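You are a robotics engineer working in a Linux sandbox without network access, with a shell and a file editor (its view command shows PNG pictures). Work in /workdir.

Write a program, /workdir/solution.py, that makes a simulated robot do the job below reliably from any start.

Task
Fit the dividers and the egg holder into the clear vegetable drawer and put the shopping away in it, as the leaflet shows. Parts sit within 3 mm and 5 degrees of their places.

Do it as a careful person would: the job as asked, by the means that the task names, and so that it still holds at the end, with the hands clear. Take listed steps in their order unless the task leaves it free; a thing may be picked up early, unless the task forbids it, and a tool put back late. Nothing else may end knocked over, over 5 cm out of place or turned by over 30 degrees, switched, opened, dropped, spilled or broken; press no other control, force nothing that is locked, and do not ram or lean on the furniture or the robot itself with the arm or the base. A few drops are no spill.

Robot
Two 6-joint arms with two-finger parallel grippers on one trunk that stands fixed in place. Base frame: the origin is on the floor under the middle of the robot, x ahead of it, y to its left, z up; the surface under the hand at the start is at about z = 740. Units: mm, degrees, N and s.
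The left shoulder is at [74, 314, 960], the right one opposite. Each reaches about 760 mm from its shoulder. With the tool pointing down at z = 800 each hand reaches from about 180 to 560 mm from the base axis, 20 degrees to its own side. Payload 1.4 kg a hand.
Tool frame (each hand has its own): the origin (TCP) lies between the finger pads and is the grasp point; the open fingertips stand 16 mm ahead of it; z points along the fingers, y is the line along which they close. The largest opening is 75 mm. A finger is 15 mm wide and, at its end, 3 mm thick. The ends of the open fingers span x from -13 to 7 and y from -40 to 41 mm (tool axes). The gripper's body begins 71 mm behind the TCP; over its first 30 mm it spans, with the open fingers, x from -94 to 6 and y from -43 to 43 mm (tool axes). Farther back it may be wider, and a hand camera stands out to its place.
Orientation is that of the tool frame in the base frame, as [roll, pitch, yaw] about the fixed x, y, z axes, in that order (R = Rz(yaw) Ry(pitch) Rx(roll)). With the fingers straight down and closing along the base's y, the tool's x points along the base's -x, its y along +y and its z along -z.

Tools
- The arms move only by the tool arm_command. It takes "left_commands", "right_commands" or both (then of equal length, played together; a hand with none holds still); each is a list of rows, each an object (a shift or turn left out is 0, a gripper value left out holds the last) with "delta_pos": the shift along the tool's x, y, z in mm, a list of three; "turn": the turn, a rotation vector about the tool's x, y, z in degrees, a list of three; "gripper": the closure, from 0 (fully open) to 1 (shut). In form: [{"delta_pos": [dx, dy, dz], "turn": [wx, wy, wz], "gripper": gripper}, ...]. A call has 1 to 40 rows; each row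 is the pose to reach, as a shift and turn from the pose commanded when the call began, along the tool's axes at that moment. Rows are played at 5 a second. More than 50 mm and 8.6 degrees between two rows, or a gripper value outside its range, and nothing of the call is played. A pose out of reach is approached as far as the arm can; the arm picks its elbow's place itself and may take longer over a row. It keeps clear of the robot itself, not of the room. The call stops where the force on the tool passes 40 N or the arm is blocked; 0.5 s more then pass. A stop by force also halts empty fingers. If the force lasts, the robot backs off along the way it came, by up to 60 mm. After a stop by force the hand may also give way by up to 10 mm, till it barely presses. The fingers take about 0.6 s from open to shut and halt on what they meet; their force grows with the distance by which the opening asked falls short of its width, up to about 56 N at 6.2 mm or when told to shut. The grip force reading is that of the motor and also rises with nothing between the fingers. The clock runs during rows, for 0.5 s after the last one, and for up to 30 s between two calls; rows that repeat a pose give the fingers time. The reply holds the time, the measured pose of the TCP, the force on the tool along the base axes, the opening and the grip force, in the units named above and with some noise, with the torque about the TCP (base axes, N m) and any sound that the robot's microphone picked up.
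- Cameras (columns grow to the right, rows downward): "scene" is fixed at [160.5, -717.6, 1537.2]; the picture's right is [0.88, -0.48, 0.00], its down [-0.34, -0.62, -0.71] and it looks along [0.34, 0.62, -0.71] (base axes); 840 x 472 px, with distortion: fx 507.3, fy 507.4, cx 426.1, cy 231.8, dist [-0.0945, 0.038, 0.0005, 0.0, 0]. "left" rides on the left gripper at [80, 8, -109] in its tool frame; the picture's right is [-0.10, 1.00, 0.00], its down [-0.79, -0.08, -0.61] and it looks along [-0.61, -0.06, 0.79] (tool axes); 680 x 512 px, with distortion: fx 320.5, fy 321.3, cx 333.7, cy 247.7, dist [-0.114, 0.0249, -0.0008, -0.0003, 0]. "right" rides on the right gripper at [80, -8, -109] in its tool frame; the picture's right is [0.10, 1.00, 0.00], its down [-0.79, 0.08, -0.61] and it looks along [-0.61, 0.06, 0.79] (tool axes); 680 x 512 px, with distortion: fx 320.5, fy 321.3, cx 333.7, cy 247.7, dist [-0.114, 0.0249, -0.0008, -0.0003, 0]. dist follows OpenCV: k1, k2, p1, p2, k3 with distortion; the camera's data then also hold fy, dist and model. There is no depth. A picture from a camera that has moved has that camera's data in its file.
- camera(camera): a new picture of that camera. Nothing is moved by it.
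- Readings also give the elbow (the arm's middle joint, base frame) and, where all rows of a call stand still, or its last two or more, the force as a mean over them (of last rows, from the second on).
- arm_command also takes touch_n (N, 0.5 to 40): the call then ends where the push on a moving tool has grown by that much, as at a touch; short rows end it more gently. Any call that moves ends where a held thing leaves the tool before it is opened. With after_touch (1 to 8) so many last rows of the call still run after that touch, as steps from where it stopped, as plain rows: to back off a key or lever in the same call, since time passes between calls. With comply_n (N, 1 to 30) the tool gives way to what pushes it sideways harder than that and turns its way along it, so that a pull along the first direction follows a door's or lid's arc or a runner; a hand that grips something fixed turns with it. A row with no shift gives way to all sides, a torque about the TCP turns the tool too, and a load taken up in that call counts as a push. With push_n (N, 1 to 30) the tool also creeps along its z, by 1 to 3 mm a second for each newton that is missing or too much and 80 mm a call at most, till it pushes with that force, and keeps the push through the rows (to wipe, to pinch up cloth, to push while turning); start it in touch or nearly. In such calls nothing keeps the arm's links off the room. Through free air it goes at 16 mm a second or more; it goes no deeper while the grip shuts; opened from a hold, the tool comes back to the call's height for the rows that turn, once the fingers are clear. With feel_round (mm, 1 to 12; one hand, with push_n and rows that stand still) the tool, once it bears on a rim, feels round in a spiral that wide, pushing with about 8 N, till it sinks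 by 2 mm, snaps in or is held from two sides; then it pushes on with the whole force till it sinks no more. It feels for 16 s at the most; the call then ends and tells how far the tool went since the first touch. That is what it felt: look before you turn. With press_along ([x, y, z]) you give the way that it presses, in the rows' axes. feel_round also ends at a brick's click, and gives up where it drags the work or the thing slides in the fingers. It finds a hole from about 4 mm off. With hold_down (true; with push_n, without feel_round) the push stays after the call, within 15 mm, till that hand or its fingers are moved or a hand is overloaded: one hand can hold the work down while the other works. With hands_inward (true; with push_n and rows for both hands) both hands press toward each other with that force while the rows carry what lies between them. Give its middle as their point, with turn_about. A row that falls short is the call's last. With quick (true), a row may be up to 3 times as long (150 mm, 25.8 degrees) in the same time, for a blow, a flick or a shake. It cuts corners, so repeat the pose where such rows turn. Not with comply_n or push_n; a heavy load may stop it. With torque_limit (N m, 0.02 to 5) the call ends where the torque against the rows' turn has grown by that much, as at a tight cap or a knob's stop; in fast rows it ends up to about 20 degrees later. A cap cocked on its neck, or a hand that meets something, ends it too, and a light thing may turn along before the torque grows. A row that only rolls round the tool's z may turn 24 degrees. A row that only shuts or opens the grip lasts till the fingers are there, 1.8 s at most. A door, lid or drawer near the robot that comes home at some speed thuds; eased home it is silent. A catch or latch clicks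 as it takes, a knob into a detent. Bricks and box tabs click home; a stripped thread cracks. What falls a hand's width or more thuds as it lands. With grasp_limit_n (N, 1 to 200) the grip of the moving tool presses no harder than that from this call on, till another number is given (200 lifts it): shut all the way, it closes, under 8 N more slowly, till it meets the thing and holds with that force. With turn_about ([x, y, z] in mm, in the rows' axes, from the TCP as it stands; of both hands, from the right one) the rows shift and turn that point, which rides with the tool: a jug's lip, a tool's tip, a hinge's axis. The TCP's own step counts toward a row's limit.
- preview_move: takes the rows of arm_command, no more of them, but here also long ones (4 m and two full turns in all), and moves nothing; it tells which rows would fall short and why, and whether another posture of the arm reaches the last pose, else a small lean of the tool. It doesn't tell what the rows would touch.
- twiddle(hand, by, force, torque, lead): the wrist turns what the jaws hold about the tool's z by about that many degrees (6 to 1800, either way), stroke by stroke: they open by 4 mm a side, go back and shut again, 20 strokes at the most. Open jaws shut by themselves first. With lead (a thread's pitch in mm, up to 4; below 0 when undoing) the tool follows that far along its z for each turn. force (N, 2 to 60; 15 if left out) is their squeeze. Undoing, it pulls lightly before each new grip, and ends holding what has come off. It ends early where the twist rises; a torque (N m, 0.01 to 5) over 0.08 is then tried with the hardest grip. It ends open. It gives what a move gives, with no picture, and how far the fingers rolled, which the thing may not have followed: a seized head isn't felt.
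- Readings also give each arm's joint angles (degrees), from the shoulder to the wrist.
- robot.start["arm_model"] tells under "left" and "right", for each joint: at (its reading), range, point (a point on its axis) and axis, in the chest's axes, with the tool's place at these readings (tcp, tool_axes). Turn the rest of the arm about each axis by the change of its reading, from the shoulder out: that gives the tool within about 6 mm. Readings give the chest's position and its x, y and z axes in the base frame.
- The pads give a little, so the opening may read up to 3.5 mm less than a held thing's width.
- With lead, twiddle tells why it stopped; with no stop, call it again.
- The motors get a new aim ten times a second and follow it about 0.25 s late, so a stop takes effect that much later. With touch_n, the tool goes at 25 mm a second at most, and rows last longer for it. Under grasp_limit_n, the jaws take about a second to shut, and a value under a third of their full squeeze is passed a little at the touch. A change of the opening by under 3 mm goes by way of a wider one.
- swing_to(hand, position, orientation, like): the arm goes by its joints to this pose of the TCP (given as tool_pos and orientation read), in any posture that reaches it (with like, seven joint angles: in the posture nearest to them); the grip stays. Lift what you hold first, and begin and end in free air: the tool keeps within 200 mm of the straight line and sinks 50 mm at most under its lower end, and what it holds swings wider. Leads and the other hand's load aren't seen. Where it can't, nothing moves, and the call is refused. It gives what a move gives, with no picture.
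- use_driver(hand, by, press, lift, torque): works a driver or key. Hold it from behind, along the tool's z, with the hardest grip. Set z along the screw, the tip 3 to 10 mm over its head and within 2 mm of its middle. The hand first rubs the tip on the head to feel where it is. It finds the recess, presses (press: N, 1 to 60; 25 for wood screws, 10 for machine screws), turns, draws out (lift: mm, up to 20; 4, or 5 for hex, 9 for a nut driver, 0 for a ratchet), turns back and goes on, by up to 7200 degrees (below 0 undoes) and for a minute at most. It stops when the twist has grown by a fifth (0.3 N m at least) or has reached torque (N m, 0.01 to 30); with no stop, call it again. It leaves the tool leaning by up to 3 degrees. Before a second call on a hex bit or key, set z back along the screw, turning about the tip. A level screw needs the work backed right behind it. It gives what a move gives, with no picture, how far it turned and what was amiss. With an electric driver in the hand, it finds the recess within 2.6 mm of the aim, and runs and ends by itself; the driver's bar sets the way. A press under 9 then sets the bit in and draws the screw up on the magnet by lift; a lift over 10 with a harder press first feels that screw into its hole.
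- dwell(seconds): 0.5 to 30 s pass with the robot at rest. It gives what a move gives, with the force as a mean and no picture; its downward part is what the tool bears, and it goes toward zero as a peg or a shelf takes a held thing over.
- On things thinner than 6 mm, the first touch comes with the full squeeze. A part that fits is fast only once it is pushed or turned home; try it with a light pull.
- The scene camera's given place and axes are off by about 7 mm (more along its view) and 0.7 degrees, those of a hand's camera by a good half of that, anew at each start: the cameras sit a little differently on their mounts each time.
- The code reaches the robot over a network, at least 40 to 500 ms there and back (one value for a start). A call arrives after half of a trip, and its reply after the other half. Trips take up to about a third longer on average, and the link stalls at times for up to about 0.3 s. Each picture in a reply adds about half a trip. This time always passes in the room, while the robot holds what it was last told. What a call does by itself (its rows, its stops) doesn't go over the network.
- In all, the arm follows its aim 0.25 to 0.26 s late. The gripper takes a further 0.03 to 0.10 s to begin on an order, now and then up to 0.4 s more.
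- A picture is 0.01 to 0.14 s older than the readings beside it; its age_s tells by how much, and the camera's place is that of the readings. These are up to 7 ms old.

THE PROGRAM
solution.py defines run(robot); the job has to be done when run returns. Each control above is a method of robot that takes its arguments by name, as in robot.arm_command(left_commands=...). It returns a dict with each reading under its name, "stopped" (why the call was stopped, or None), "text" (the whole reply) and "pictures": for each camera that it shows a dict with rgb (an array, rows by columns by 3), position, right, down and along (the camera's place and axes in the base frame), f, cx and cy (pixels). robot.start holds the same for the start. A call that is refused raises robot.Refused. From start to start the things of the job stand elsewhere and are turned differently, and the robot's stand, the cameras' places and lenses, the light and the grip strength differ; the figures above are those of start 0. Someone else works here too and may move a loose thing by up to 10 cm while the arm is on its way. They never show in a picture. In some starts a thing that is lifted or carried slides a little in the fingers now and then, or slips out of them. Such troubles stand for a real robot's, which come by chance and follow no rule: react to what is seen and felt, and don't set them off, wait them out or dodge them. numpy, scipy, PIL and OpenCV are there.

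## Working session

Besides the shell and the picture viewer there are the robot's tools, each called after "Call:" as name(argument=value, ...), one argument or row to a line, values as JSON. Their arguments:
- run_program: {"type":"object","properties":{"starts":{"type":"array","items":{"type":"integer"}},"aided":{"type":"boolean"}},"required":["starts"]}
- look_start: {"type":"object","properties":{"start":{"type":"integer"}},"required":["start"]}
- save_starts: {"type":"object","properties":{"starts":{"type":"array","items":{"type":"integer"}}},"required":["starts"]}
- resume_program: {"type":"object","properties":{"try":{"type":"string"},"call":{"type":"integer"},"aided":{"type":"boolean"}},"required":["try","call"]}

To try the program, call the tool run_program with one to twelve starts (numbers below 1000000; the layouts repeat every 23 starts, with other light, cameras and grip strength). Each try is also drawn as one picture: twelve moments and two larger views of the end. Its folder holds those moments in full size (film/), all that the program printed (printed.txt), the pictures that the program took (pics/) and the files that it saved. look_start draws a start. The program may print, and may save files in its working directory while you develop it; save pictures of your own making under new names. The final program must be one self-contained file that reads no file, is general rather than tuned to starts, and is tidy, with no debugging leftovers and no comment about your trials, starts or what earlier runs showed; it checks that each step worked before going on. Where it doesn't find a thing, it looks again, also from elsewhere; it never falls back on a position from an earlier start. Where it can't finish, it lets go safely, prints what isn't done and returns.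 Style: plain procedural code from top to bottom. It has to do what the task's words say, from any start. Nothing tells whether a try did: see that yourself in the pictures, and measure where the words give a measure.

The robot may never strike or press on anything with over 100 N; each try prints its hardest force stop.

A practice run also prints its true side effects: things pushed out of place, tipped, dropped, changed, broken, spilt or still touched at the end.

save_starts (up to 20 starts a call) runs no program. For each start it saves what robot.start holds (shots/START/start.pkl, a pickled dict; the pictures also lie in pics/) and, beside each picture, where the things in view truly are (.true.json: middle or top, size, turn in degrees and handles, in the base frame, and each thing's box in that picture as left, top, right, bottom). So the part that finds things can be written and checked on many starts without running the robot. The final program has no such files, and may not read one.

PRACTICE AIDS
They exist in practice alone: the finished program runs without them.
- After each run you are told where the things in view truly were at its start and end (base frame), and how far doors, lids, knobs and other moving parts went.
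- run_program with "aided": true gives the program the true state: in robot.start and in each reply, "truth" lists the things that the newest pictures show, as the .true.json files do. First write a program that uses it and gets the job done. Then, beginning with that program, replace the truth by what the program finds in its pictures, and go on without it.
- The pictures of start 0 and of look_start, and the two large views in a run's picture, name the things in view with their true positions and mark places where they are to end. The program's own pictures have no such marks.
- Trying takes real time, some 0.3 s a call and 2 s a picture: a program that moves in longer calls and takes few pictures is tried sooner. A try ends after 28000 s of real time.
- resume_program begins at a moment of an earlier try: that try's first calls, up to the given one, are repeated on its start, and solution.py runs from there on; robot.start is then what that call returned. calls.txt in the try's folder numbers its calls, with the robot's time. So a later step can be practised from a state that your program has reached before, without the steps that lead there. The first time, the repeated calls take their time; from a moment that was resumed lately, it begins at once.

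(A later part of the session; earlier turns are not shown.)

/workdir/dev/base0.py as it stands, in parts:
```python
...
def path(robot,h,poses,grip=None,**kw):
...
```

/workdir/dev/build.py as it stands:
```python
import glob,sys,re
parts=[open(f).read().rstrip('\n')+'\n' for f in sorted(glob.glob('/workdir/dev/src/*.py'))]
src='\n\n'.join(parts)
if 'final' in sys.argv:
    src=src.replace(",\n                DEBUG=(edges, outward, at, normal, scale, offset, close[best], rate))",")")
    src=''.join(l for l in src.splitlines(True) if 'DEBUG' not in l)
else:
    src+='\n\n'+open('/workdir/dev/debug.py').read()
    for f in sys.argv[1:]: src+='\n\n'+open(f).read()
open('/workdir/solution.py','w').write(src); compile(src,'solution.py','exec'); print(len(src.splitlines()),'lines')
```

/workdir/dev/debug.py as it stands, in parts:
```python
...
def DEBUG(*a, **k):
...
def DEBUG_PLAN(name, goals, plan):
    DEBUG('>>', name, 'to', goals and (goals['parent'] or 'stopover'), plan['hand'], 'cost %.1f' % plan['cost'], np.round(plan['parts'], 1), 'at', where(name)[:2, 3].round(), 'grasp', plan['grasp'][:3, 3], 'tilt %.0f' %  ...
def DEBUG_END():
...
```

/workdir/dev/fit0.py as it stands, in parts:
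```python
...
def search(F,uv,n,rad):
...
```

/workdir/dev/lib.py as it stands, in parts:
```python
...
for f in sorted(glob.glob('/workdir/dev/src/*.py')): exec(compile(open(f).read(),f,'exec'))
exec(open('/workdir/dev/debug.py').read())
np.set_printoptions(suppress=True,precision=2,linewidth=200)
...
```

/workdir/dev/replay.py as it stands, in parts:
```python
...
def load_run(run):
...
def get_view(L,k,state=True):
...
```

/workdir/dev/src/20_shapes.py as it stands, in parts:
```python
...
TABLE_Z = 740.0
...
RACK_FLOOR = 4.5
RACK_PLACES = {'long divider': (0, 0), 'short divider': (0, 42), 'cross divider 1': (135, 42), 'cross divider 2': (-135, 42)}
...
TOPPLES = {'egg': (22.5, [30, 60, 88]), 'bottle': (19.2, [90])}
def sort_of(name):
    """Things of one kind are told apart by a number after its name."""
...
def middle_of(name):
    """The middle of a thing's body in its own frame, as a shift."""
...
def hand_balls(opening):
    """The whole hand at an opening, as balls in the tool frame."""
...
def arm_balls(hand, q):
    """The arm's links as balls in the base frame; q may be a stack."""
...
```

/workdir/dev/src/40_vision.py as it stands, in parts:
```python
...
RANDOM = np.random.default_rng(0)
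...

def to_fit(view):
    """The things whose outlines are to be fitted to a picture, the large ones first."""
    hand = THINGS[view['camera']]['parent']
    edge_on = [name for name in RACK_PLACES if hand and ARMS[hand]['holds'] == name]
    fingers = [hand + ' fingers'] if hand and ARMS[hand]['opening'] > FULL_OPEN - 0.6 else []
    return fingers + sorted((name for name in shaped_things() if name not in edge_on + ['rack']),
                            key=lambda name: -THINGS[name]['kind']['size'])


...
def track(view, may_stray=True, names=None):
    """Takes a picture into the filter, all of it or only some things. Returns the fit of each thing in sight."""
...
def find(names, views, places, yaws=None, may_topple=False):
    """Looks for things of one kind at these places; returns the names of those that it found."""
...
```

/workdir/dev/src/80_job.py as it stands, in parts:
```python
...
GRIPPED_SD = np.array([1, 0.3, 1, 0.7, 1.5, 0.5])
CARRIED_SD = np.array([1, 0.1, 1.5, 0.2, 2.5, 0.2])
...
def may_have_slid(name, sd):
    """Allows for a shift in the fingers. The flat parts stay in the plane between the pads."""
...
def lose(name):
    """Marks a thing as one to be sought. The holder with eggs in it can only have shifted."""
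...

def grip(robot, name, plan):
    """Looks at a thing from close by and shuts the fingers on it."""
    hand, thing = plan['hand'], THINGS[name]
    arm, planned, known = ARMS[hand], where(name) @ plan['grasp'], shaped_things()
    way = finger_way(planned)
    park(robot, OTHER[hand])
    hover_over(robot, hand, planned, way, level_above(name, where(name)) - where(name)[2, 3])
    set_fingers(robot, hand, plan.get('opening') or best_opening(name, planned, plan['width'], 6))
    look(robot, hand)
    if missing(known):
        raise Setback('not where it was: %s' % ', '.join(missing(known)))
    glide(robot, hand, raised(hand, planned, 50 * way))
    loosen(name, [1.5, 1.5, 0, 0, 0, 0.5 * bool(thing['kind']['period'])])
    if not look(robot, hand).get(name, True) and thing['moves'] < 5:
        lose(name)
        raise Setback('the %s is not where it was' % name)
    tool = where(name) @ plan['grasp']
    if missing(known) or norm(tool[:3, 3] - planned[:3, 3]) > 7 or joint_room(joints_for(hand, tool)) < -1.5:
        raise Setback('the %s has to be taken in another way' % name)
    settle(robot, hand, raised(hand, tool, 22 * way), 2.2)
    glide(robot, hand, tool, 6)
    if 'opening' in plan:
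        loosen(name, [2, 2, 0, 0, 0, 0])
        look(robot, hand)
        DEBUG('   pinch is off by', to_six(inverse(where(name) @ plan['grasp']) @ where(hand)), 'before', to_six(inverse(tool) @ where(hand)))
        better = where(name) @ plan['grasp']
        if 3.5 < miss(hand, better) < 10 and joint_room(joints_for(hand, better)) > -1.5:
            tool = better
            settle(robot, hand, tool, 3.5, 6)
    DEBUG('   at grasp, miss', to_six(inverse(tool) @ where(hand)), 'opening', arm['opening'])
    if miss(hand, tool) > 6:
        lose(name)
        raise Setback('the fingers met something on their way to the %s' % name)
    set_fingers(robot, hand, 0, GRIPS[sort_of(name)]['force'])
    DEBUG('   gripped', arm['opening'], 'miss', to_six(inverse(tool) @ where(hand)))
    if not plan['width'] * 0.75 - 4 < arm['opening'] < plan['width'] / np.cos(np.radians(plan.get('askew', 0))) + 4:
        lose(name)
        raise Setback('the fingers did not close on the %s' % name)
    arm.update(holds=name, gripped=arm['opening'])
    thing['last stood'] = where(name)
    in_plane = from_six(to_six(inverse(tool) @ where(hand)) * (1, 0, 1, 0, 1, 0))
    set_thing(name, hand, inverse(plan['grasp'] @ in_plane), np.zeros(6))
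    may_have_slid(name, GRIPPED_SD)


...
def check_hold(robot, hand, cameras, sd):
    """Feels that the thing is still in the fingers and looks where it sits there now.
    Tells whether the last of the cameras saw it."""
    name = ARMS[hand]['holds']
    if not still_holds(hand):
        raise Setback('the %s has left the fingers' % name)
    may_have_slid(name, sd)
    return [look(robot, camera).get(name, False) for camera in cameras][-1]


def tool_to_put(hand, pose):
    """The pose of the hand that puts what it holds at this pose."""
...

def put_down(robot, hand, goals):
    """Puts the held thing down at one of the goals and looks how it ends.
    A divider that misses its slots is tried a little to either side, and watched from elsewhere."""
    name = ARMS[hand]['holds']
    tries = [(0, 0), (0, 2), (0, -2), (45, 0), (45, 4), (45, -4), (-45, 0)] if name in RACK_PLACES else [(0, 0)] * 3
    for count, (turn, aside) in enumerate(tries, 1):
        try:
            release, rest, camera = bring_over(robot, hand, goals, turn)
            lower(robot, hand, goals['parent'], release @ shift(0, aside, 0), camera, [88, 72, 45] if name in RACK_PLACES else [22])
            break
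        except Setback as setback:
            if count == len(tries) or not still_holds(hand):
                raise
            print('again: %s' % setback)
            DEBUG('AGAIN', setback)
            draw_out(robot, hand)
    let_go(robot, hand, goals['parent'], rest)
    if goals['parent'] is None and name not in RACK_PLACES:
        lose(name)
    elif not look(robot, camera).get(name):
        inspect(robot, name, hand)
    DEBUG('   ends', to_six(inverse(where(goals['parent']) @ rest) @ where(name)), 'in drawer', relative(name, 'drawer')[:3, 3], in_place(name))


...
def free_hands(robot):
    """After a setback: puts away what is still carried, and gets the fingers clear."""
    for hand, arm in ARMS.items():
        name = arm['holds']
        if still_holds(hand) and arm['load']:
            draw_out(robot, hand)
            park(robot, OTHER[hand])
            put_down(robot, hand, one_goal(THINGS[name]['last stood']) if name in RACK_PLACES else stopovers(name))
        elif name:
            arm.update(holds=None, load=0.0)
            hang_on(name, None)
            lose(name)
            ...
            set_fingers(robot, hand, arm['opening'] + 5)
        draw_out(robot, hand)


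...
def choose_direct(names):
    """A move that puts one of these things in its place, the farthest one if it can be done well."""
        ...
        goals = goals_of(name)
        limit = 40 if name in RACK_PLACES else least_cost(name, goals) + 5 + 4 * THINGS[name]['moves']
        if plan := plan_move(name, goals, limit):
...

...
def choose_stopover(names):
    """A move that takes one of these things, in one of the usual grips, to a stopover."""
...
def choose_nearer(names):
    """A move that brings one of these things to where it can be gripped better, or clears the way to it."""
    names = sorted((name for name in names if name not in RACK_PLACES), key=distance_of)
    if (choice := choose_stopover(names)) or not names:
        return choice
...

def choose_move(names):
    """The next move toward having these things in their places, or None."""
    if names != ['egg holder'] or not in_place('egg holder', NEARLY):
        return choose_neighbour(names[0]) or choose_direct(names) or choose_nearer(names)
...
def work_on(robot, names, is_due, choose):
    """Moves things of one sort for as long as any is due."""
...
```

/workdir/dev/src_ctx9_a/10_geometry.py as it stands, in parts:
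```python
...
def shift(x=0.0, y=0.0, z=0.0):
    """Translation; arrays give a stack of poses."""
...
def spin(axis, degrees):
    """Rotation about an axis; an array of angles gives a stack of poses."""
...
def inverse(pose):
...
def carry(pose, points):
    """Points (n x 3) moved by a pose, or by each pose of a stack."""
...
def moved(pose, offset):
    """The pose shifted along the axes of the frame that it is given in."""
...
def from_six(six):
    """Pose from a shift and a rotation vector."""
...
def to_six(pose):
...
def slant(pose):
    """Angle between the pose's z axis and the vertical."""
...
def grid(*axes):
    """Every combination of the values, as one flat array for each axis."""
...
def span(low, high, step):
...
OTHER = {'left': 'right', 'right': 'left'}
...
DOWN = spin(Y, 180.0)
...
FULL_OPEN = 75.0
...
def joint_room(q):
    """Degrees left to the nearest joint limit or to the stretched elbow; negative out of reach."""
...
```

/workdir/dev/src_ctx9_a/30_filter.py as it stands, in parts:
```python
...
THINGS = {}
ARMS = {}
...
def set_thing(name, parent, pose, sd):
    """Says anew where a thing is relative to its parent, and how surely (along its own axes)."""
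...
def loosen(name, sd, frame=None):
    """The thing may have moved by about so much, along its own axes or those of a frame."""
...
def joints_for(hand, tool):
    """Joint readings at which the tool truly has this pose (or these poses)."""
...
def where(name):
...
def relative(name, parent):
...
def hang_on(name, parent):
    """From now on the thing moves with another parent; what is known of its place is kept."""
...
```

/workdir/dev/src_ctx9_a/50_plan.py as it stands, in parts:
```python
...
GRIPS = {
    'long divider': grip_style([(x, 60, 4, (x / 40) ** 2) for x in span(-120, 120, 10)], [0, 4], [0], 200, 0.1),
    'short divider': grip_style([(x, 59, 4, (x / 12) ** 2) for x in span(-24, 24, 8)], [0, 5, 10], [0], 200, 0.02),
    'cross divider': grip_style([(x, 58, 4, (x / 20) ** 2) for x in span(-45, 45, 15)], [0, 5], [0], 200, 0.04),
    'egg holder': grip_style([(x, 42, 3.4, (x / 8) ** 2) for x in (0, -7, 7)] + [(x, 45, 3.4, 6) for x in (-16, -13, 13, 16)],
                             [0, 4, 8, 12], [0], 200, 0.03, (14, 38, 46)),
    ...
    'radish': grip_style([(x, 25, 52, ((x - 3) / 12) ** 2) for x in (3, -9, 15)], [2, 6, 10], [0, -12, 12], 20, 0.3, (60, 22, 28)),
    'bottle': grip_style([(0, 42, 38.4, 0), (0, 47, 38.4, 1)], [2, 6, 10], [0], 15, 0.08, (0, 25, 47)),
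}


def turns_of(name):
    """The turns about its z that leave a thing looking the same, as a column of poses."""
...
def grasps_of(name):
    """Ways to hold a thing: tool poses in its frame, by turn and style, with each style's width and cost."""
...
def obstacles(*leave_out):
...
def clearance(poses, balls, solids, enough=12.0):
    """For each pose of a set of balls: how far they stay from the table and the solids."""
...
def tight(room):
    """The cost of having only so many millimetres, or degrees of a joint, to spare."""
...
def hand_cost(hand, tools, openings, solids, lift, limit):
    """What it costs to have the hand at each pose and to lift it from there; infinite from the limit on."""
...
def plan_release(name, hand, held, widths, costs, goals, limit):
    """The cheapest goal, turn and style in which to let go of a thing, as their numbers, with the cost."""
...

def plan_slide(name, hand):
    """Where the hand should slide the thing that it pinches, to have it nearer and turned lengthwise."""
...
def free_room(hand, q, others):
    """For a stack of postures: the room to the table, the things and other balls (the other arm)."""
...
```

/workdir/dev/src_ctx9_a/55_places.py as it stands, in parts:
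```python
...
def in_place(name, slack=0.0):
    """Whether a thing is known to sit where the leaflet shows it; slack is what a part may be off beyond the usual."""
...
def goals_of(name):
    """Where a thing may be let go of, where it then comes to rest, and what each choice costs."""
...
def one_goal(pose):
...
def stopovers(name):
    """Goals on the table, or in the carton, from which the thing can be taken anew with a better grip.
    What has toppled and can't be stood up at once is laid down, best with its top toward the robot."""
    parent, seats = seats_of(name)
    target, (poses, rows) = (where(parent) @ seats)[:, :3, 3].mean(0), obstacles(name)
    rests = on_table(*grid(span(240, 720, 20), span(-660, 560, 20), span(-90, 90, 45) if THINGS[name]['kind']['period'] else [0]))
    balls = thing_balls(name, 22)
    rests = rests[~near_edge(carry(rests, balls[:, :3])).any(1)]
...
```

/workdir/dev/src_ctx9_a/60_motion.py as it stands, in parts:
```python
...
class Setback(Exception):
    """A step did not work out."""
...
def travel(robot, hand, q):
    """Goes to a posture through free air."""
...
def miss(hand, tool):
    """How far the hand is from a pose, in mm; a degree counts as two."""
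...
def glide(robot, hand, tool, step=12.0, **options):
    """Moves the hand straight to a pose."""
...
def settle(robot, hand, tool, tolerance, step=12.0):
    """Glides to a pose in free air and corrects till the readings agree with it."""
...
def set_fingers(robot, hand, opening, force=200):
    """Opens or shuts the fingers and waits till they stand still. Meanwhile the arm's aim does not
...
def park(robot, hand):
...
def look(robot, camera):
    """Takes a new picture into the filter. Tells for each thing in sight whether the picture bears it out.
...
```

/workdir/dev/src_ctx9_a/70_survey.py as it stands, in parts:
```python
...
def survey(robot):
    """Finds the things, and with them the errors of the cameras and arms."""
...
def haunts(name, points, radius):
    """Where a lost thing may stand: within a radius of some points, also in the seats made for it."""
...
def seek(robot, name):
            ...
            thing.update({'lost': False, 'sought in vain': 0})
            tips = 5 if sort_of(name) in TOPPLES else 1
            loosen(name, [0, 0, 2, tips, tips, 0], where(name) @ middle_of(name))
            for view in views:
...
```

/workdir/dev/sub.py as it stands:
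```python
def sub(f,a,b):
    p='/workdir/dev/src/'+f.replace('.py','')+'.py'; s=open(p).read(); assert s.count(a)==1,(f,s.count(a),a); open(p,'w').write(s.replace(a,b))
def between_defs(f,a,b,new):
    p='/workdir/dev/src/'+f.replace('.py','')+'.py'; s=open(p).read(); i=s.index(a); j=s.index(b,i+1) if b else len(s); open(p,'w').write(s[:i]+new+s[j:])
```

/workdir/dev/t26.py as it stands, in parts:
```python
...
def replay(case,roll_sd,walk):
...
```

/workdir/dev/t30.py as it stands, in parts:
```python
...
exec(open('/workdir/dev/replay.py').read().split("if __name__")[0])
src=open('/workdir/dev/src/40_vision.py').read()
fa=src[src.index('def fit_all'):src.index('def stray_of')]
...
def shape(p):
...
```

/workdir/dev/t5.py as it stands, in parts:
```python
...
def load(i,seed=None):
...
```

```bash
cd /workdir && python3 - <<'EOF'
exec(open('/workdir/dev/sub.py').read())
sub('40_vision','''def to_fit(view):''','''def holds_by_edges(hand):
    return ARMS[hand]['holds'] in RACK_PLACES and ARMS[hand]['gripped'] > 30


def to_fit(view):''')
sub('40_vision',"if hand and ARMS[hand]['holds'] == name]","if hand and ARMS[hand]['holds'] == name and not holds_by_edges(hand)]")
sub('70_survey','''            tips = 5 if sort_of(name) in TOPPLES else 1
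            loosen(name, [0, 0, 2, tips, tips, 0], where(name) @ middle_of(name))''','''            tips = 5 if sort_of(name) in TOPPLES else 1 + slant(where(name)) / 45
            loosen(name, [0, 0, 2, tips, tips, 0], where(name) @ middle_of(name))''')
sub('50_plan','''def plan_slide(name, hand):''','''def plan_edge_grip(name, hand):
    """The cheapest way to take a fallen divider by its upper and lower edges; the fingertips may touch what it lies on."""
    pose = where(name)
    turn, aside, tilt, depth = grid([0, 180], [12, 6, 18], span(-50, 50, 5), span(7, 14, 1))
    face = middle_of(name) @ spin(X, -90.0 * np.sign(pose[2, 1]))
    grasps = face @ spin(Z, turn) @ shift(aside) @ spin(-Y, tilt) @ DOWN @ shift(2, 0, -depth)
    none = np.zeros(len(grasps))
    cost = hand_cost(hand, moved(pose @ grasps, 3 * Z), none + FULL_OPEN, obstacles(name), none + 60, none + 40)
    cost += 1.5 * (depth - 7) + (tilt / 15) ** 2 + abs(aside - 12) / 6
    DEBUG_PARTS = depth[np.argmin(cost)], tilt[np.argmin(cost)], aside[np.argmin(cost)]
    return dict(hand=hand, grasp=grasps[np.argmin(cost)], width=70, opening=FULL_OPEN, force=15, cost=cost.min())


def as_solids(balls):
    return shift(*balls[:, :3].T), np.c_[0 * balls[:, :3], balls[:, 3:].repeat(5, 1)]


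def plan_hand_over(giver, goals):
    """Where in the air the other hand can take a divider by its top for one of the goals: the divider's
    pose and that hand's grasp, or None."""
    taker, name = OTHER[giver], ARMS[giver]['holds']
    (held, widths, costs), given, aloft = grasps_of(name), relative(giver, name), shift(0, 0, 2 * TABLE_Z)
    balls = hand_balls(FULL_OPEN)
    in_the_way = as_solids(np.c_[carry(aloft @ given, balls[:, :3]), balls[:, 3]])
    picks = tight(clearance(aloft @ held.reshape(-1, 4, 4), hand_balls(HAND_OVER_OPENING), in_the_way, 20) / 2 - 2).reshape(held.shape[:2])
    best = plan_release(name, taker, held, widths, picks.min(0) + costs, goals, 50)[0]
    if best is None:
        return None
    turn = RANDOM.integers(len(held), size=20000)
    grasps, poses = held[turn, best[2]], shift(*RANDOM.uniform((280, -150, 900), (480, 150, 1050), (len(turn), 3)).T)
    poses = poses @ spin(Z, RANDOM.uniform(0, 360, len(turn))) @ spin(Y, RANDOM.uniform(-40, 40, len(turn))) @ spin(X, RANDOM.uniform(-90, 90, len(turn)))
    givers, takers = (np.array([joints_for(hand, poses @ away @ grasp) for away in (np.eye(4), shift(*way))])
                      for hand, grasp, way in ((giver, given, -70 * given[:3, 2]), (taker, grasps, 70 * Z)))
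    cost = picks[turn, best[2]] + tight(joint_room(givers).min(0) / 5) + tight(joint_room(takers).min(0) / 5) + poses[:, 2, 3] / 100
    for k in np.argsort(cost)[:min(np.isfinite(cost).sum(), 100)]:
        pairs = (giver, givers[:, k], arm_balls(taker, takers[0, k])), (taker, takers[:, k], arm_balls(giver, givers[0, k]))
        if min(free_room(*pair).min() for pair in pairs) > 20:
            DEBUG('   hand over at', poses[k, :3, 3], 'top', poses[k, :3, 2], 'grasp', grasps[k, :3, 3], 'given', given[:3, 3], 'pick %.1f' % picks[turn[k], best[2]], givers[0, k].round(), takers[0, k].round())
            return poses[k], grasps[k]
    return None


def plan_slide(name, hand):''')
sub('50_plan',"""    DEBUG_PARTS = depth[np.argmin(cost)], tilt[np.argmin(cost)], aside[np.argmin(cost)]
""","""    DEBUG('   edge grip', hand, cost.min(), depth[np.argmin(cost)], tilt[np.argmin(cost)], aside[np.argmin(cost)])
""")
sub('50_plan','''def turns_of(name):''','''HAND_OVER_OPENING = 22.0


def turns_of(name):''')
sub('50_plan',"""(0, 25, 47)),
}


HAND""","""(0, 25, 47)),
}
HAND""")

sub('80_job',"loosen(name, [1.5, 1.5, 0, 0, 0, 0.5 * bool(thing['kind']['period'])])","loosen(name, [1.5, 1.5, 0, 0, 0, 0.5 * bool(thing['kind']['period'])], shift(*where(name)[:3, 3]))")
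sub('80_job',"loosen(name, [2, 2, 0, 0, 0, 0])\n","loosen(name, [2, 2, 0, 0, 0, 0], np.eye(4))\n")
sub('80_job',"set_fingers(robot, hand, 0, GRIPS[sort_of(name)]['force'])","set_fingers(robot, hand, 0, plan.get('force', GRIPS[sort_of(name)]['force']))")
sub('80_job','''    arm.update(holds=name, gripped=arm['opening'])
    thing['last stood'] = where(name)
    in_plane = from_six(to_six(inverse(tool) @ where(hand)) * (1, 0, 1, 0, 1, 0))
    set_thing(name, hand, inverse(plan['grasp'] @ in_plane), np.zeros(6))
    may_have_slid(name, GRIPPED_SD)
''','''    thing['last stood'] = where(name)
    take_up(hand, name, plan['grasp'], tool)
''')
sub('80_job','''def grip(robot, name, plan):''','''def take_up(hand, name, grasp, tool):
    """Notes that the hand, which was sent to this pose, now holds a thing."""
    ARMS[hand].update(holds=name, gripped=ARMS[hand]['opening'])
    in_plane = from_six(to_six(inverse(tool) @ where(hand)) * (1, 0, 1, 0, 1, 0))
    set_thing(name, hand, inverse(grasp @ in_plane), np.zeros(6))
    may_have_slid(name, GRIPPED_SD)


def grip(robot, name, plan):''')
sub('80_job','''def put_down(robot, hand, goals):''','''def hand_over(robot, giver, goals):
    """Passes a divider that is held by its edges to the other hand, which takes it by its top."""
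    taker, name = OTHER[giver], ARMS[giver]['holds']
    loosen(name, [1, 0.3, 2, 2, 3, 0.5], where(giver))
    check_hold(robot, giver, [giver], CARRIED_SD)
    plan = plan_hand_over(giver, goals)
    if plan is None:
        raise Setback('no way to pass the %s to the other hand' % name)
    pose, grasp = plan
    park(robot, taker)
    travel(robot, giver, joints_for(giver, tool_to_put(giver, pose)))
    check_hold(robot, giver, [giver], CARRIED_SD)
    set_fingers(robot, taker, HAND_OVER_OPENING)
    above = shift(0, 0, 70) @ grasp
    travel(robot, taker, joints_for(taker, where(name) @ above))
    look(robot, taker)
    settle(robot, taker, where(name) @ shift(0, 0, 35) @ grasp, 2.2)
    tool = where(name) @ grasp
    glide(robot, taker, tool, 6)
    DEBUG('   taker, miss', to_six(inverse(tool) @ where(taker)))
    if miss(taker, tool) < 7:
        set_fingers(robot, taker, 0)
    DEBUG('   taker gripped', ARMS[taker]['opening'], 'miss', to_six(inverse(where(name) @ grasp) @ where(taker)))
    if not 1.5 < ARMS[taker]['opening'] < 6:
        set_fingers(robot, taker, HAND_OVER_OPENING)
        glide(robot, taker, where(name) @ above)
        raise Setback('the other hand did not close on the %s' % name)
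    take_up(taker, name, grasp, tool)
    ARMS[taker]['load'] = ARMS[giver]['load']
    ARMS[giver].update(holds=None, load=0.0)
    set_fingers(robot, giver, FULL_OPEN)
    glide(robot, giver, where(giver) @ shift(0, 0, -70), 8)
    park(robot, giver)


def put_down(robot, hand, goals):''')
sub('80_job','''    name = ARMS[hand]['holds']
    tries = [(0, 0), (0, 2)''','''    name = ARMS[hand]['holds']
    if holds_by_edges(hand):
        hand_over(robot, hand, goals)
        hand = OTHER[hand]
    tries = [(0, 0), (0, 2)''')
sub('80_job',"one_goal(THINGS[name]['last stood']) if name in RACK_PLACES else stopovers(name))","stopovers(name))")
sub('55_places','''    What has toppled and can't be stood up at once is laid down, best with its top toward the robot."""
''','''    What has toppled and can't be stood up at once is laid down, best with its top toward the robot.
    A divider goes back to the rack."""
    if name in RACK_PLACES:
        return one_goal(where('rack') @ shift(*RACK_PLACES[name], RACK_FLOOR))
''')
sub('80_job','''def choose_move(names):
    """The next move toward having these things in their places, or None."""
''','''def choose_fallen(names):
    """A move that picks up one of these dividers from where it lies, for the other hand to put in."""
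    for name in names:
        goals = goals_of(name)
        plans = [plan_edge_grip(name, hand) for hand in ARMS]
        plan = min(plans, key=lambda plan: plan['cost'] + plan_release(name, OTHER[plan['hand']], *grasps_of(name), goals, 25)[1])
        if plan['cost'] < 50:
            return name, goals, plan
    return None


def choose_move(names):
    """The next move toward having these things in their places, or None."""
    if names[0] in RACK_PLACES:
        return choose_direct(names) or choose_fallen(names)
''')
sub('80_job',"    names = sorted((name for name in names if name not in RACK_PLACES), key=distance_of)\n    if (choice := choose_stopover(names)) or not names:","    names = sorted(names, key=distance_of)\n    if choice := choose_stopover(names):")
sub('80_job',"        limit = 40 if name in RACK_PLACES else","        limit = 40 if name in RACK_PLACES else")
s=open('/workdir/dev/debug.py').read().replace("plan['parts']","plan.get('parts', 0)"); open('/workdir/dev/debug.py','w').write(s)
EOF
cat > /tmp/z.py <<'EOF'
exec(open('/workdir/dev/replay.py').read().split("if __name__")[0])
L=load_run('026_start106'); name='cross divider 2'
views=[]
for k in (39,40):
    v=get_view(L,k); track(v); views.append(v)
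print(find([name],views,haunts(name,where(name)[None,:3,3],170),[0.0],True)); THINGS[name]['lost']=False
t=time.time(); c=choose_move([name]); print('%.1fs'%(time.time()-t),c[2])
h=c[2]['hand']; ARMS[h].update(holds=name,gripped=69,opening=69); set_thing(name,h,inverse(c[2]['grasp']),np.zeros(6))
t=time.time(); print(plan_hand_over(h,c[1]),time.time()-t)
import resource; print(resource.getrusage(0).ru_maxrss/1024)
EOF
python3 /tmp/z.py
```

```text
cross divider 2 0.76(239,-60,766,86,t90) 0.69(309,-64,766,86,t89) 0.30(247,-79,744,89,t0) 0.25(247,-59,744,89,t0)
['cross divider 2']
   edge grip left 8.791498653747961 11.0 0.0 12.0
   edge grip right 9.399596888195447 12.0 0.0 12.0
0.2s {'hand': 'left', 'grasp': array([[  1.,  -0.,  -0., -10.],
       [ -0.,  -0.,  -1.,  11.],
       [  0.,   1.,  -0.,  35.],
       [  0.,   0.,   0.,   1.]]), 'width': 70, 'opening': 75.0, 'force': 15, 'cost': np.float64(8.791498653747961)}
   hand over at [280.7  -22.24 942.63] top [ 0.19 -0.58  0.79] grasp [28.07  0.   57.48] given [-10.  11.  35.] pick 0.2 [ 77.   4. 131.  -5. 127. -87.] [ 29.   2. 107.  40.  46.  -6.]
(array([[  0.64,  -0.74,   0.19, 280.7 ],
       [  0.68,   0.44,  -0.58, -22.24],
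       [  0.35,   0.5 ,   0.79, 942.63],
       [  0.  ,   0.  ,   0.  ,   1.  ]]), array([[-0.97,  0.  ,  0.26, 28.07],
       [ 0.  ,  1.  ,  0.  ,  0.  ],
       [-0.26,  0.  , -0.97, 57.48],
       [ 0.  ,  0.  ,  0.  ,  1.  ]])) 0.5263881683349609
168.1953125
```

```bash
cd /workdir && cat > dev/x_drop.py <<'EOF'
_put_down=put_down; _dropped=set()
def put_down(robot,hand,goals):
    name=ARMS[hand]['holds']
    if name in _dropped or name not in RACK_PLACES: return _put_down(robot,hand,goals)
    _dropped.add(name); rng=np.random.default_rng(int(abs(where('drawer')[1,3])*1000)+len(_dropped))
    up=TABLE_Z+rng.uniform(60,95)-where(name)[2,3]; dx=rng.choice([rng.uniform(3,9),rng.uniform(3,45)])
    glide(robot,hand,moved(where(hand),(dx,0,up)))
    set_fingers(robot,hand,40); ARMS[hand].update(holds=None,load=0.0); hang_on(name,None); lose(name)
    DEBUG('DROPPED',name,where(name)[:3,3],dx)
    raise Setback('dropped')
STEPS=STEPS[:3]
def do_job(robot):
    survey(robot)
    for names in STEPS:
        work_on(robot,names,lambda name: not in_place(name),choose_move)
EOF
python3 dev/build.py dev/x_drop.py
```

```text
2547 lines
```

Call:
run_program(
  starts=[115,118,122,126],
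  aided=true,
)

```text
start 115: the program ran to its end; ended at 1967 s after 1377 calls; force stops 0; side effects: none; picture: runs/027_start115/film.png
truly, at the start (base frame, mm): vegetable drawer middle [522.0, 68.0, 782.0], turned -90.0 degrees; long divider middle [355.0, 47.0, 780.0], turned -89.0 degrees; cross divider middle [311.0, 181.0, 780.0], turned -89.0 degrees; cross divider middle [314.0, -89.0, 780.0], turned -89.0 degrees; short divider middle [313.0, 46.0, 780.0], turned -89.0 degrees; egg holder middle [443.0, 421.0, 765.0], turned 0.0 degrees; brown egg middle [546.0, 316.0, 779.0], turned -90.0 degrees; brown egg middle [545.0, 382.0, 779.0], turned -90.0 degrees; brown egg middle [589.0, 547.0, 768.0], turned 158.0 degrees; brown egg middle [708.0, 357.0, 768.0], turned 96.0 degrees; brown egg middle [717.0, 465.0, 768.0], turned -116.0 degrees; brown egg middle [511.0, 534.0, 768.0], turned -73.0 degrees; mandarin middle [682.0, -177.0, 760.0], turned -107.0 degrees; mandarin middle [713.0, -300.0, 760.0], turned -121.0 degrees; mandarin middle [571.0, -192.0, 760.0], turned 54.0 degrees; mandarin middle [617.0, -324.0, 760.0], turned 144.0 degrees
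truly, at the end (base frame, mm): vegetable drawer middle [525.0, 68.0, 782.0], turned -90.0 degrees; long divider middle [374.0, 56.0, 787.0], turned -90.0 degrees; cross divider middle [310.0, 182.0, 780.0], turned -90.0 degrees; cross divider middle [340.0, -90.0, 776.0], turned -90.0 degrees; short divider middle [344.0, 47.0, 797.0], turned -91.0 degrees; egg holder middle [443.0, 421.0, 765.0], turned 0.0 degrees; brown egg middle [546.0, 316.0, 779.0], turned -90.0 degrees; brown egg middle [545.0, 382.0, 779.0], turned -90.0 degrees; brown egg middle [589.0, 547.0, 768.0], turned 158.0 degrees; brown egg middle [708.0, 357.0, 768.0], turned 96.0 degrees; brown egg middle [717.0, 465.0, 768.0], turned -116.0 degrees; brown egg middle [511.0, 534.0, 768.0], turned -73.0 degrees; mandarin middle [682.0, -177.0, 760.0], turned -107.0 degrees; mandarin middle [713.0, -300.0, 760.0], turned -121.0 degrees; mandarin middle [571.0, -192.0, 760.0], turned 54.0 degrees; mandarin middle [617.0, -324.0, 760.0], turned 144.0 degrees
es not go down
again: the cross divider 1 does not go down
again: the cross divider 1 does not go down
again: the cross divider 1 does not go down
setback with the cross divider: the cross divider 1 does not go down
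again: the cross divider 1 does not go down
again: the cross divider 1 does not go down
again: the cross divider 1 does not go down
again: the cross divider 1 does not go down
again: the cross divider 1 does not go down
again: the cross divider 1 does not go down
setback with the cross divider: the cross divider 1 does not go down
again: the cross divider 1 does not go down
again: the cross divider 1 does not go down
again: the cross divider 1 does not go down
again: the cross divider 1 does not go down
again: the cross divider 1 does not go down
again: the cross divider 1 does not go down
again: the cross divider 1 does not go down
again: the cross divider 1 does not go down
again: the cross divider 1 does not go down
again: the cross divider 1 does not go down
again: the cross divider 1 does not go down
again: the cross divider 1 does not go down
setback with the cross divider: the cross divider 1 does not go down
again: the cross divider 1 does not go down
again: the cross divider 1 does not go down
again: the cross divider 1 does not go down
again: the cross divider 1 does not go down
again: the cross divider 1 does not go down
again: the cross divider 1 does not go down
again: the cross divider 1 does not go down
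again: the cross divider 1 does not go down
again: the cross divider 1 does not go down
setback with the cross divider: the cross divider 1 does not go down
again: the cross divider 1 does not go down
again: the cross divider 1 does not go down
again: the cross divider 1 does not go down
again: the cross divider 1 does not go down
again: the cross divider 1 does not go down
again: the cross divider 1 does not go down
again: the cross divider 1 does not go down
again: the cross divider 1 does not go down
again: the cross divider 1 does not go down
again: the cross divider 1 does not go down
again: the cross divider 1 does not go down
again: the cross divider 1 does not go down
setback with the cross divider: the cross divider 1 does not go down
setback with the cross divider: no way to take it was found
setback with the cross divider: no way to take it was found
setback with the cross divider: no way to take it was found
not done: long divider, short divider, cross divider 1, cross divider 2
cpu 110 s, 332 MB, calls 923, views 452

start 118: the program ran to its end; ended at 745 s after 435 calls; force stops 0; side effects: none; picture: runs/027_start118/film.png
truly, at the start (base frame, mm): vegetable drawer middle [483.0, -40.0, 782.0], turned -96.0 degrees; long divider middle [302.0, -85.0, 780.0], turned -93.0 degrees; cross divider middle [267.0, 52.0, 780.0], turned -93.0 degrees; cross divider middle [253.0, -218.0, 780.0], turned -93.0 degrees; short divider middle [260.0, -83.0, 780.0], turned -93.0 degrees; egg holder middle [391.0, 335.0, 765.0], turned 0.0 degrees; brown egg middle [512.0, 215.0, 779.0], turned -86.0 degrees; brown egg middle [516.0, 455.0, 768.0], turned -122.0 degrees; brown egg middle [601.0, 429.0, 768.0], turned -114.0 degrees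; brown egg middle [664.0, 268.0, 768.0], turned -64.0 degrees; brown egg middle [574.0, 285.0, 779.0], turned -86.0 degrees; brown egg middle [569.0, 351.0, 779.0], turned -86.0 degrees; mandarin middle [477.0, -460.0, 760.0], turned 173.0 degrees; mandarin middle [562.0, -384.0, 760.0], turned -30.0 degrees; mandarin middle [414.0, -310.0, 760.0], turned -156.0 degrees; mandarin middle [258.0, -350.0, 760.0], turned 106.0 degrees
truly, at the end (base frame, mm): vegetable drawer middle [483.0, -40.0, 782.0], turned -96.0 degrees; long divider middle [531.0, -46.0, 779.0], turned -95.0 degrees; cross divider middle [338.0, 44.0, 754.0], turned -93.0 degrees; cross divider middle [446.0, -100.0, 779.0], turned 174.0 degrees; egg holder middle [391.0, 335.0, 765.0], turned 0.0 degrees; brown egg middle [512.0, 215.0, 779.0], turned -86.0 degrees; brown egg middle [516.0, 455.0, 768.0], turned -122.0 degrees; brown egg middle [601.0, 429.0, 768.0], turned -114.0 degrees; brown egg middle [664.0, 268.0, 768.0], turned -64.0 degrees; brown egg middle [574.0, 285.0, 779.0], turned -86.0 degrees; brown egg middle [569.0, 351.0, 779.0], turned -86.0 degrees; mandarin middle [477.0, -460.0, 760.0], turned 173.0 degrees; mandarin middle [562.0, -384.0, 760.0], turned -30.0 degrees; mandarin middle [414.0, -310.0, 760.0], turned -156.0 degrees; mandarin middle [258.0, -350.0, 760.0], turned 106.0 degrees; small rice cake pack middle [303.0, -569.0, 758.0], turned 172.0 degrees
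setback with the long divider: the right arm stopped: stopped in row 8 (right hand): the held thing left the tool; the commanded pose is now the measured one
setback with the long divider: dropped
again: the long divider does not go down
again: the long divider does not go down
again: the long divider does not go down
setback with the short divider: dropped
setback with the short divider: the short divider is not where it was
setback with the short divider: no way to take it was found
setback with the short divider: no way to take it was found
setback with the cross divider: dropped
setback with the cross divider: dropped
setback with the cross divider: no way to take it was found
setback with the cross divider: no way to take it was found
setback with the cross divider: no way to take it was found
not done: short divider, cross divider 1
cpu 60 s, 283 MB, calls 302, views 130

start 122: the program ran to its end; ended at 332 s after 183 calls; force stops 0; side effects: none; picture: runs/027_start122/film.png
truly, at the start (base frame, mm): vegetable drawer middle [504.0, -177.0, 782.0], turned -92.0 degrees; long divider middle [323.0, -132.0, 780.0], turned -92.0 degrees; cross divider middle [286.0, 4.0, 780.0], turned -92.0 degrees; cross divider middle [276.0, -266.0, 780.0], turned -92.0 degrees; short divider middle [281.0, -131.0, 780.0], turned -92.0 degrees; egg holder middle [381.0, 191.0, 765.0], turned 5.0 degrees; brown egg middle [502.0, 124.0, 779.0], turned -90.0 degrees; brown egg middle [502.0, 190.0, 779.0], turned -90.0 degrees; brown egg middle [551.0, 355.0, 768.0], turned 151.0 degrees; brown egg middle [568.0, 124.0, 779.0], turned -90.0 degrees; brown egg middle [636.0, 171.0, 768.0], turned -167.0 degrees; brown egg middle [425.0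, 314.0, 768.0], turned 175.0 degrees; mandarin middle [478.0, -561.0, 760.0], turned -10.0 degrees; mandarin middle [704.0, -494.0, 760.0], turned -70.0 degrees; mandarin middle [275.0, -639.0, 760.0], turned 53.0 degrees; mandarin middle [500.0, -676.0, 760.0], turned -179.0 degrees
truly, at the end (base frame, mm): vegetable drawer middle [504.0, -177.0, 782.0], turned -92.0 degrees; long divider middle [311.0, -135.0, 770.0], turned -90.0 degrees; cross divider middle [361.0, 14.0, 767.0], turned -108.0 degrees; cross divider middle [283.0, -267.0, 807.0], turned -90.0 degrees; short divider middle [362.0, -136.0, 763.0], turned -92.0 degrees; egg holder middle [381.0, 191.0, 765.0], turned 5.0 degrees; brown egg middle [502.0, 124.0, 779.0], turned -90.0 degrees; brown egg middle [502.0, 190.0, 779.0], turned -90.0 degrees; brown egg middle [551.0, 355.0, 768.0], turned 151.0 degrees; brown egg middle [568.0, 124.0, 779.0], turned -90.0 degrees; brown egg middle [636.0, 171.0, 768.0], turned -167.0 degrees; brown egg middle [425.0, 314.0, 768.0], turned 175.0 degrees; mandarin middle [478.0, -561.0, 760.0], turned -10.0 degrees; mandarin middle [704.0, -494.0, 760.0], turned -70.0 degrees; mandarin middle [275.0, -639.0, 760.0], turned 53.0 degrees; mandarin middle [500.0, -676.0, 760.0], turned -179.0 degrees
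setback with the long divider: dropped
setback with the long divider: the long divider is not where it was
setback with the long divider: no way to take it was found
setback with the long divider: no way to take it was found
setback with the short divider: dropped
setback with the short divider: no way to take it was found
setback with the short divider: no way to take it was found
setback with the short divider: no way to take it was found
setback with the cross divider: dropped
setback with the cross divider: dropped
setback with the cross divider: no way to take it was found
setback with the cross divider: no way to take it was found
setback with the cross divider: no way to take it was found
not done: long divider, short divider, cross divider 1, cross divider 2
cpu 44 s, 273 MB, calls 134, views 47

start 126: the program ran to its end; ended at 263 s after 130 calls; force stops 0; side effects: none; picture: runs/027_start126/film.png
truly, at the start (base frame, mm): vegetable drawer middle [473.0, -62.0, 782.0], turned -89.0 degrees; long divider middle [310.0, -47.0, 780.0], turned -90.0 degrees; cross divider middle [269.0, 88.0, 780.0], turned -90.0 degrees; cross divider middle [268.0, -182.0, 780.0], turned -90.0 degrees; short divider middle [268.0, -47.0, 780.0], turned -90.0 degrees; egg holder middle [381.0, 297.0, 765.0], turned -5.0 degrees; brown egg middle [642.0, 162.0, 768.0], turned -100.0 degrees; brown egg middle [492.0, 294.0, 779.0], turned -91.0 degrees; brown egg middle [636.0, 419.0, 768.0], turned -104.0 degrees; brown egg middle [650.0, 255.0, 768.0], turned -76.0 degrees; brown egg middle [505.0, 442.0, 768.0], turned -19.0 degrees; brown egg middle [654.0, 341.0, 768.0], turned -99.0 degrees; mandarin middle [632.0, -494.0, 760.0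], turned -177.0 degrees; mandarin middle [700.0, -357.0, 760.0], turned 49.0 degrees; mandarin middle [553.0, -567.0, 760.0], turned -75.0 degrees; mandarin middle [557.0, -337.0, 760.0], turned 46.0 degrees
truly, at the end (base frame, mm): vegetable drawer middle [473.0, -62.0, 782.0], turned -89.0 degrees; long divider middle [288.0, -45.0, 788.0], turned -90.0 degrees; cross divider middle [265.0, 88.0, 780.0], turned -90.0 degrees; cross divider middle [264.0, -182.0, 780.0], turned -90.0 degrees; short divider middle [265.0, -47.0, 780.0], turned -90.0 degrees; egg holder middle [381.0, 297.0, 765.0], turned -5.0 degrees; brown egg middle [642.0, 162.0, 768.0], turned -100.0 degrees; brown egg middle [492.0, 294.0, 779.0], turned -91.0 degrees; brown egg middle [636.0, 419.0, 768.0], turned -104.0 degrees; brown egg middle [650.0, 255.0, 768.0], turned -76.0 degrees; brown egg middle [505.0, 442.0, 768.0], turned -19.0 degrees; brown egg middle [654.0, 341.0, 768.0], turned -99.0 degrees; mandarin middle [632.0, -494.0, 760.0], turned -177.0 degrees; mandarin middle [700.0, -357.0, 760.0], turned 49.0 degrees; mandarin middle [553.0, -567.0, 760.0], turned -75.0 degrees; mandarin middle [557.0, -337.0, 760.0], turned 46.0 degrees
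setback with the long divider: the right arm stopped: stopped in row 10 (right hand): the held thing left the tool; the commanded pose is now the measured one
setback with the long divider: dropped
setback with the long divider: no way to take it was found
setback with the long divider: no way to take it was found
setback with the short divider: no way to take it was found
setback with the short divider: no way to take it was found
setback with the short divider: no way to take it was found
setback with the cross divider: no way to take it was found
setback with the cross divider: no way to take it was found
setback with the cross divider: no way to take it was found
not done: long divider, short divider, cross divider 1, cross divider 2
cpu 42 s, 281 MB, calls 92, views 35
```

```bash
cd /workdir; cat > dev/t31.py <<'EOF'
# drop test overview: log lines and the true pose at each find
import sys,glob,pickle,re,os
for d in sorted(glob.glob('/workdir/runs/%s*'%sys.argv[1])):
    print('==',os.path.basename(d)); L=pickle.load(open(d+'/log.pkl','rb')); k=0; n=0; last=None
    for l in open(d+'/debug.txt'):
        m=re.match(r'  v(\d+)',l)
        if m: k=int(m.group(1))
        if re.search(r'DROPPED|SETBACK|found|^>>|edge grip|hand over|taker|ends|^(long|short|cross) div|AGAIN|GONE',l):
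            if l==last: continue
            last=l; n+=1
            if n>int(sys.argv[2]): break
            extra=''
            if 'found' in l and 'SETBACK' not in l:
                s=l.split()[1]; extra=[(x['centre'],x['yaw'],x['tilt']) for x in L['views'][k]['truth'] if x['name'].startswith(s+' div')]
            print('v%d'%k,l.rstrip()[:150],extra)
EOF
python3 dev/t31.py 027 22
```

```text
== 027_start115
v15 >> long divider to drawer left cost 7.5 [6.3 0.  0. ] at [363.  47.] grasp [94.24 -0.   61.41] tilt 45 call 35 view 16 
v17 DROPPED long divider [363.12  51.99 823.89] 3.2117810412939587 
v17 SETBACK dropped 
v19 long divider 0.76(361,56,760,90,t35) 0.70(400,56,818,91,t147) 0.10(362,67,744,91,t0) 0.10(363,47,744,91,t0) 
v19   found long divider [362.07  56.13 759.44] tilt 34 was [363.12  51.99 765.  ] [([374.0, 56.0, 789.0], -90.0, 36)]
v19    edge grip left inf 7.0 -50.0 12.0 
v19    edge grip right inf 7.0 -50.0 12.0 
v20 SETBACK no way to take it was found 
v20    edge grip left inf 7.0 -50.0 12.0 
v20    edge grip right inf 7.0 -50.0 12.0 
v21 SETBACK no way to take it was found 
v21    edge grip left inf 7.0 -50.0 12.0 
v21    edge grip right inf 7.0 -50.0 12.0 
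v22 SETBACK no way to take it was found 
v22 >> short divider to drawer left cost 0.2 [0.2 0.  0. ] at [322.  46.] grasp [ 1.81 -0.   58.15] tilt 25 call 56 view 23 
v24 DROPPED short divider [354.29  45.93 822.45] 36.35379049742052 
v24 SETBACK dropped 
v26 short divider 0.40(674,43,835,85,t108) 0.39(740,45,814,83,t71) 
v26   found short divider [674.29  42.68 835.05] tilt 108 was [354.29  45.93 765.  ] [([346.0, 47.0, 797.0], -90.0, 0)]
v26    edge grip left inf 7.0 -50.0 12.0 
v26    edge grip right inf 7.0 -50.0 12.0 
v29 SETBACK no way to take it was found 
== 027_start118
v15 >> long divider to drawer right cost 0.4 [0.3 0.  0. ] at [295. -84.] grasp [-1.73  0.   59.  ] tilt 30 call 35 view 16 
v17 SETBACK the right arm stopped: stopped in row 8 (right hand): the held thing left the tool; the commanded pose is now the measured one 
v19 long divider 0.87(295,-72,744,87,t0) 0.85(294,-104,744,87,t0) 0.70(293,-56,745,87,t2) 0.65(296,-56,815,87,t177) 
v19   found long divider [295.41 -72.22 744.81] tilt 0 was [299.59 -82.14 765.  ] [([301.0, -86.0, 780.0], -93.0, 0)]
v19 >> long divider to drawer right cost 0.4 [0.3 0.  0. ] at [295. -72.] grasp [-1.73  0.   59.  ] tilt 30 call 47 view 20 
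v21 DROPPED long divider [315.9  -78.79 834.49] 21.845673885185676 
v21 SETBACK dropped 
v23 long divider 0.70(312,-69,742,87,t0) 0.70(312,-69,812,87,t179) 
v23   found long divider [312.72 -69.3  742.06] tilt 0 was [315.9  -78.79 765.  ] [([319.0, -85.0, 775.0], -92.0, 0)]
v23 >> long divider to drawer right cost 0.4 [0.3 0.  0. ] at [313. -69.] grasp [-11.81   0.    59.15] tilt 25 call 61 view 24 
v29 AGAIN the long divider does not go down 
v47    ends [-0.14 -0.1   0.11  0.35  0.03  0.06] in drawer [42.1  -0.14  3.11] True 
v47 >> short divider to drawer right cost 0.3 [0.2 0.  0. ] at [250. -81.] grasp [-1.81  0.   58.15] tilt 25 call 103 view 48 
v49 DROPPED short divider [252.68 -81.16 817.13] 3.321156643071391 
v49 SETBACK dropped 
v51 short divider -0.15(646,-76,805,90,t107) -0.15(712,-68,783,90,t72) 
v52 short divider -0.15(639,-77,806,104,t101) -0.15(704,-55,792,104,t78) 
v68 short divider 0.44(706,-82,759,64,t38) 0.35(676,-45,811,54,t137) 
v68   found short divider [704.7  -82.6  753.96] tilt 38 was [252.68 -81.16 765.  ] [([134.0, -173.0, 48.0], -145.0, 90)]
v68 >> short divider to drawer right cost 8.3 [4.  3.4 0. ] at [705. -83.] grasp [-21.3    0.    67.71] tilt 20 call 157 view 69 
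v70 SETBACK the short divider is not where it was 
v74 short divider 0.16(687,-100,779,33,t57) 0.14(668,-44,821,32,t122) 
== 027_start122
v15 >> long divider to drawer right cost 0.8 [0.5 0.  0. ] at [ 320. -139.] grasp [-1.64  0.   58.85] tilt 35 call 35 view 16 
v17 DROPPED long divider [ 324.81 -140.66  803.07] 8.002743729400878 
v17 SETBACK dropped 
v19 long divider 0.75(319,-159,744,87,t0) 0.69(344,-133,757,87,t67) 0.65(281,-134,784,87,t114) 0.63(320,-131,744,87,t0) 
v19   found long divider [ 313.4  -158.68  744.14] tilt 0 was [ 324.81 -140.66  765.  ] [([314.0, -134.0, 773.0], -92.0, 68)]
v19 >> long divider to drawer right cost 0.8 [0.5 0.  0. ] at [ 313. -159.] grasp [-1.64  0.   58.85] tilt 35 call 51 view 20 
v21 SETBACK the long divider is not where it was 
v23 long divider 0.68(276,-140,786,87,t108) 0.67(343,-143,760,87,t67) 0.67(319,-155,744,87,t0) 0.61(320,-131,744,87,t0) 
v23   found long divider [ 278.66 -141.06  787.92] tilt 113 was [ 313.38 -158.7   765.  ] [([314.0, -134.0, 773.0], -92.0, 68)]
v23    edge grip left inf 7.0 -50.0 12.0 
v23    edge grip right inf 7.0 -50.0 12.0 
v24 SETBACK no way to take it was found 
v24    edge grip left inf 7.0 -50.0 12.0 
v24    edge grip right inf 7.0 -50.0 12.0 
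v25 SETBACK no way to take it was found 
v25 >> short divider to drawer right cost 2.9 [2.2 0.6 0. ] at [ 277. -136.] grasp [-2.  0. 69.] tilt 0 call 64 view 26 
v27 DROPPED short divider [ 278.98 -138.25  811.4 ] 4.00559020143905 
v27 SETBACK dropped 
v29 short divider 0.57(326,-141,775,88,t119) 0.44(388,-147,745,87,t64) 0.27(278,-117,744,87,t0) 0.22(277,-157,744,87,t0) 
v29   found short divider [ 326.93 -142.63  773.91] tilt 119 was [ 278.98 -138.25  765.  ] [([359.0, -136.0, 758.0], -92.0, 117)]
v29    edge grip left inf 7.0 -50.0 12.0 
v29    edge grip right inf 7.0 -50.0 12.0 
== 027_start126
v15 >> long divider to drawer right cost 0.3 [0.2 0.  0. ] at [303. -49.] grasp [-1.81  0.   59.15] tilt 25 call 35 view 16 
v17 SETBACK the right arm stopped: stopped in row 10 (right hand): the held thing left the tool; the commanded pose is now the measured one 
v19 long divider 0.88(302,-61,744,89,t0) 0.87(302,-37,744,89,t0) 0.72(300,-44,751,89,t1) 0.72(302,-45,821,89,t178) 
v19   found long divider [301.35 -62.51 744.17] tilt 1 was [304.68 -47.75 765.  ] [([310.0, -47.0, 780.0], -90.0, 0)]
v19 >> long divider to drawer right cost 0.3 [0.2 0.  0. ] at [301. -63.] grasp [-1.81  0.   59.15] tilt 25 call 48 view 20 
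v21 DROPPED long divider [304.08 -61.59 825.42] 3.807162193130881 
v21 SETBACK dropped 
v23 long divider 0.54(303,-42,755,89,t38) 0.50(261,-43,814,89,t143) 0.22(302,-61,744,89,t0) 0.20(302,-29,744,89,t0) 
v23   found long divider [304.27 -43.34 755.35] tilt 39 was [304.08 -61.59 765.  ] [([288.0, -45.0, 788.0], -90.0, 38)]
v23    edge grip left inf 7.0 -50.0 12.0 
v23    edge grip right inf 7.0 -50.0 12.0 
v24 SETBACK no way to take it was found 
v24    edge grip left inf 7.0 -50.0 12.0 
v24    edge grip right inf 7.0 -50.0 12.0 
v25 SETBACK no way to take it was found 
v25    edge grip left inf 7.0 -50.0 12.0 
v25    edge grip right inf 7.0 -50.0 12.0 
v26 SETBACK no way to take it was found 
v26    edge grip left inf 7.0 -50.0 12.0 
v26    edge grip right inf 7.0 -50.0 12.0 
v27 SETBACK no way to take it was found 
v27    edge grip left inf 7.0 -50.0 12.0 
```

```bash
cd /workdir; python3 dev/t31.py 027_start118 60 | tail -24; python3 dev/pics.py 027_start115:18 027_start122:18,19 027_start126:18,19,22 3 0.65
```

```text
v104 short divider 0.27(696,-94,772,33,t60) 0.17(670,-37,807,28,t116) 
v108 short divider 0.37(693,-40,799,3,t105) 0.17(687,-105,783,1,t72) 
v108   found short divider [698.22 -40.06 794.92] tilt 104 was [682.86 -32.14 765.  ] [([134.0, -173.0, 48.0], -145.0, 90)]
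v108 >> cross divider 1 to drawer right cost 0.1 [0.1 0.  0. ] at [256.  55.] grasp [-1.97  0.   57.65] tilt 10 call 244 view 109 
v110 DROPPED cross divider 1 [294.41  53.6  827.42] 38.942813874800024 
v110 SETBACK dropped 
v112 cross divider 1 0.73(296,47,769,87,t112) 0.66(361,43,742,86,t68) 
v112   found cross divider 1 [296.2   47.47 769.08] tilt 112 was [294.41  53.6  765.  ] [([337.0, 44.0, 755.0], -93.0, 112), ([248.0, -217.0, 780.0], -93.0, 0)]
v112 >> cross divider 2 to drawer right cost 0.1 [0.1 0.  0. ] at [ 241. -216.] grasp [-1.97  0.   57.65] tilt 10 call 260 view 113 
v114 DROPPED cross divider 2 [ 268.88 -216.64  817.01] 27.01897873482861 
v114 SETBACK dropped 
v116 cross divider 2 0.73(266,-224,761,87,t0) 0.67(265,-223,834,87,t178) 
v116   found cross divider 2 [ 267.08 -224.9   762.12] tilt 0 was [ 268.88 -216.64  765.  ] [([338.0, 44.0, 754.0], -93.0, 111), ([274.0, -226.0, 797.0], -92.0, 0)]
v116 >> cross divider 2 to drawer right cost 0.1 [0.1 0.  0. ] at [ 267. -225.] grasp [-1.97  0.   57.65] tilt 10 call 275 view 117 
v126    ends [ 0.4  -0.07 -0.    0.23 -0.08 -0.01] in drawer [-38.16 -62.85   3.  ] True 
v126    edge grip left inf 7.0 -50.0 12.0 
v126    edge grip right inf 7.0 -50.0 12.0 
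v127 SETBACK no way to take it was found 
v127    edge grip left inf 7.0 -50.0 12.0 
v127    edge grip right inf 7.0 -50.0 12.0 
v128 SETBACK no way to take it was found 
v128    edge grip left inf 7.0 -50.0 12.0 
v128    edge grip right inf 7.0 -50.0 12.0 
v129 SETBACK no way to take it was found 
  strays {'cross divider 1': np.float64(0.15), 'cross divider 2': np.float64(0.26), 'short divider': np.float64(0.19)}
  strays {'cross divider 1': np.float64(0.46)}
```

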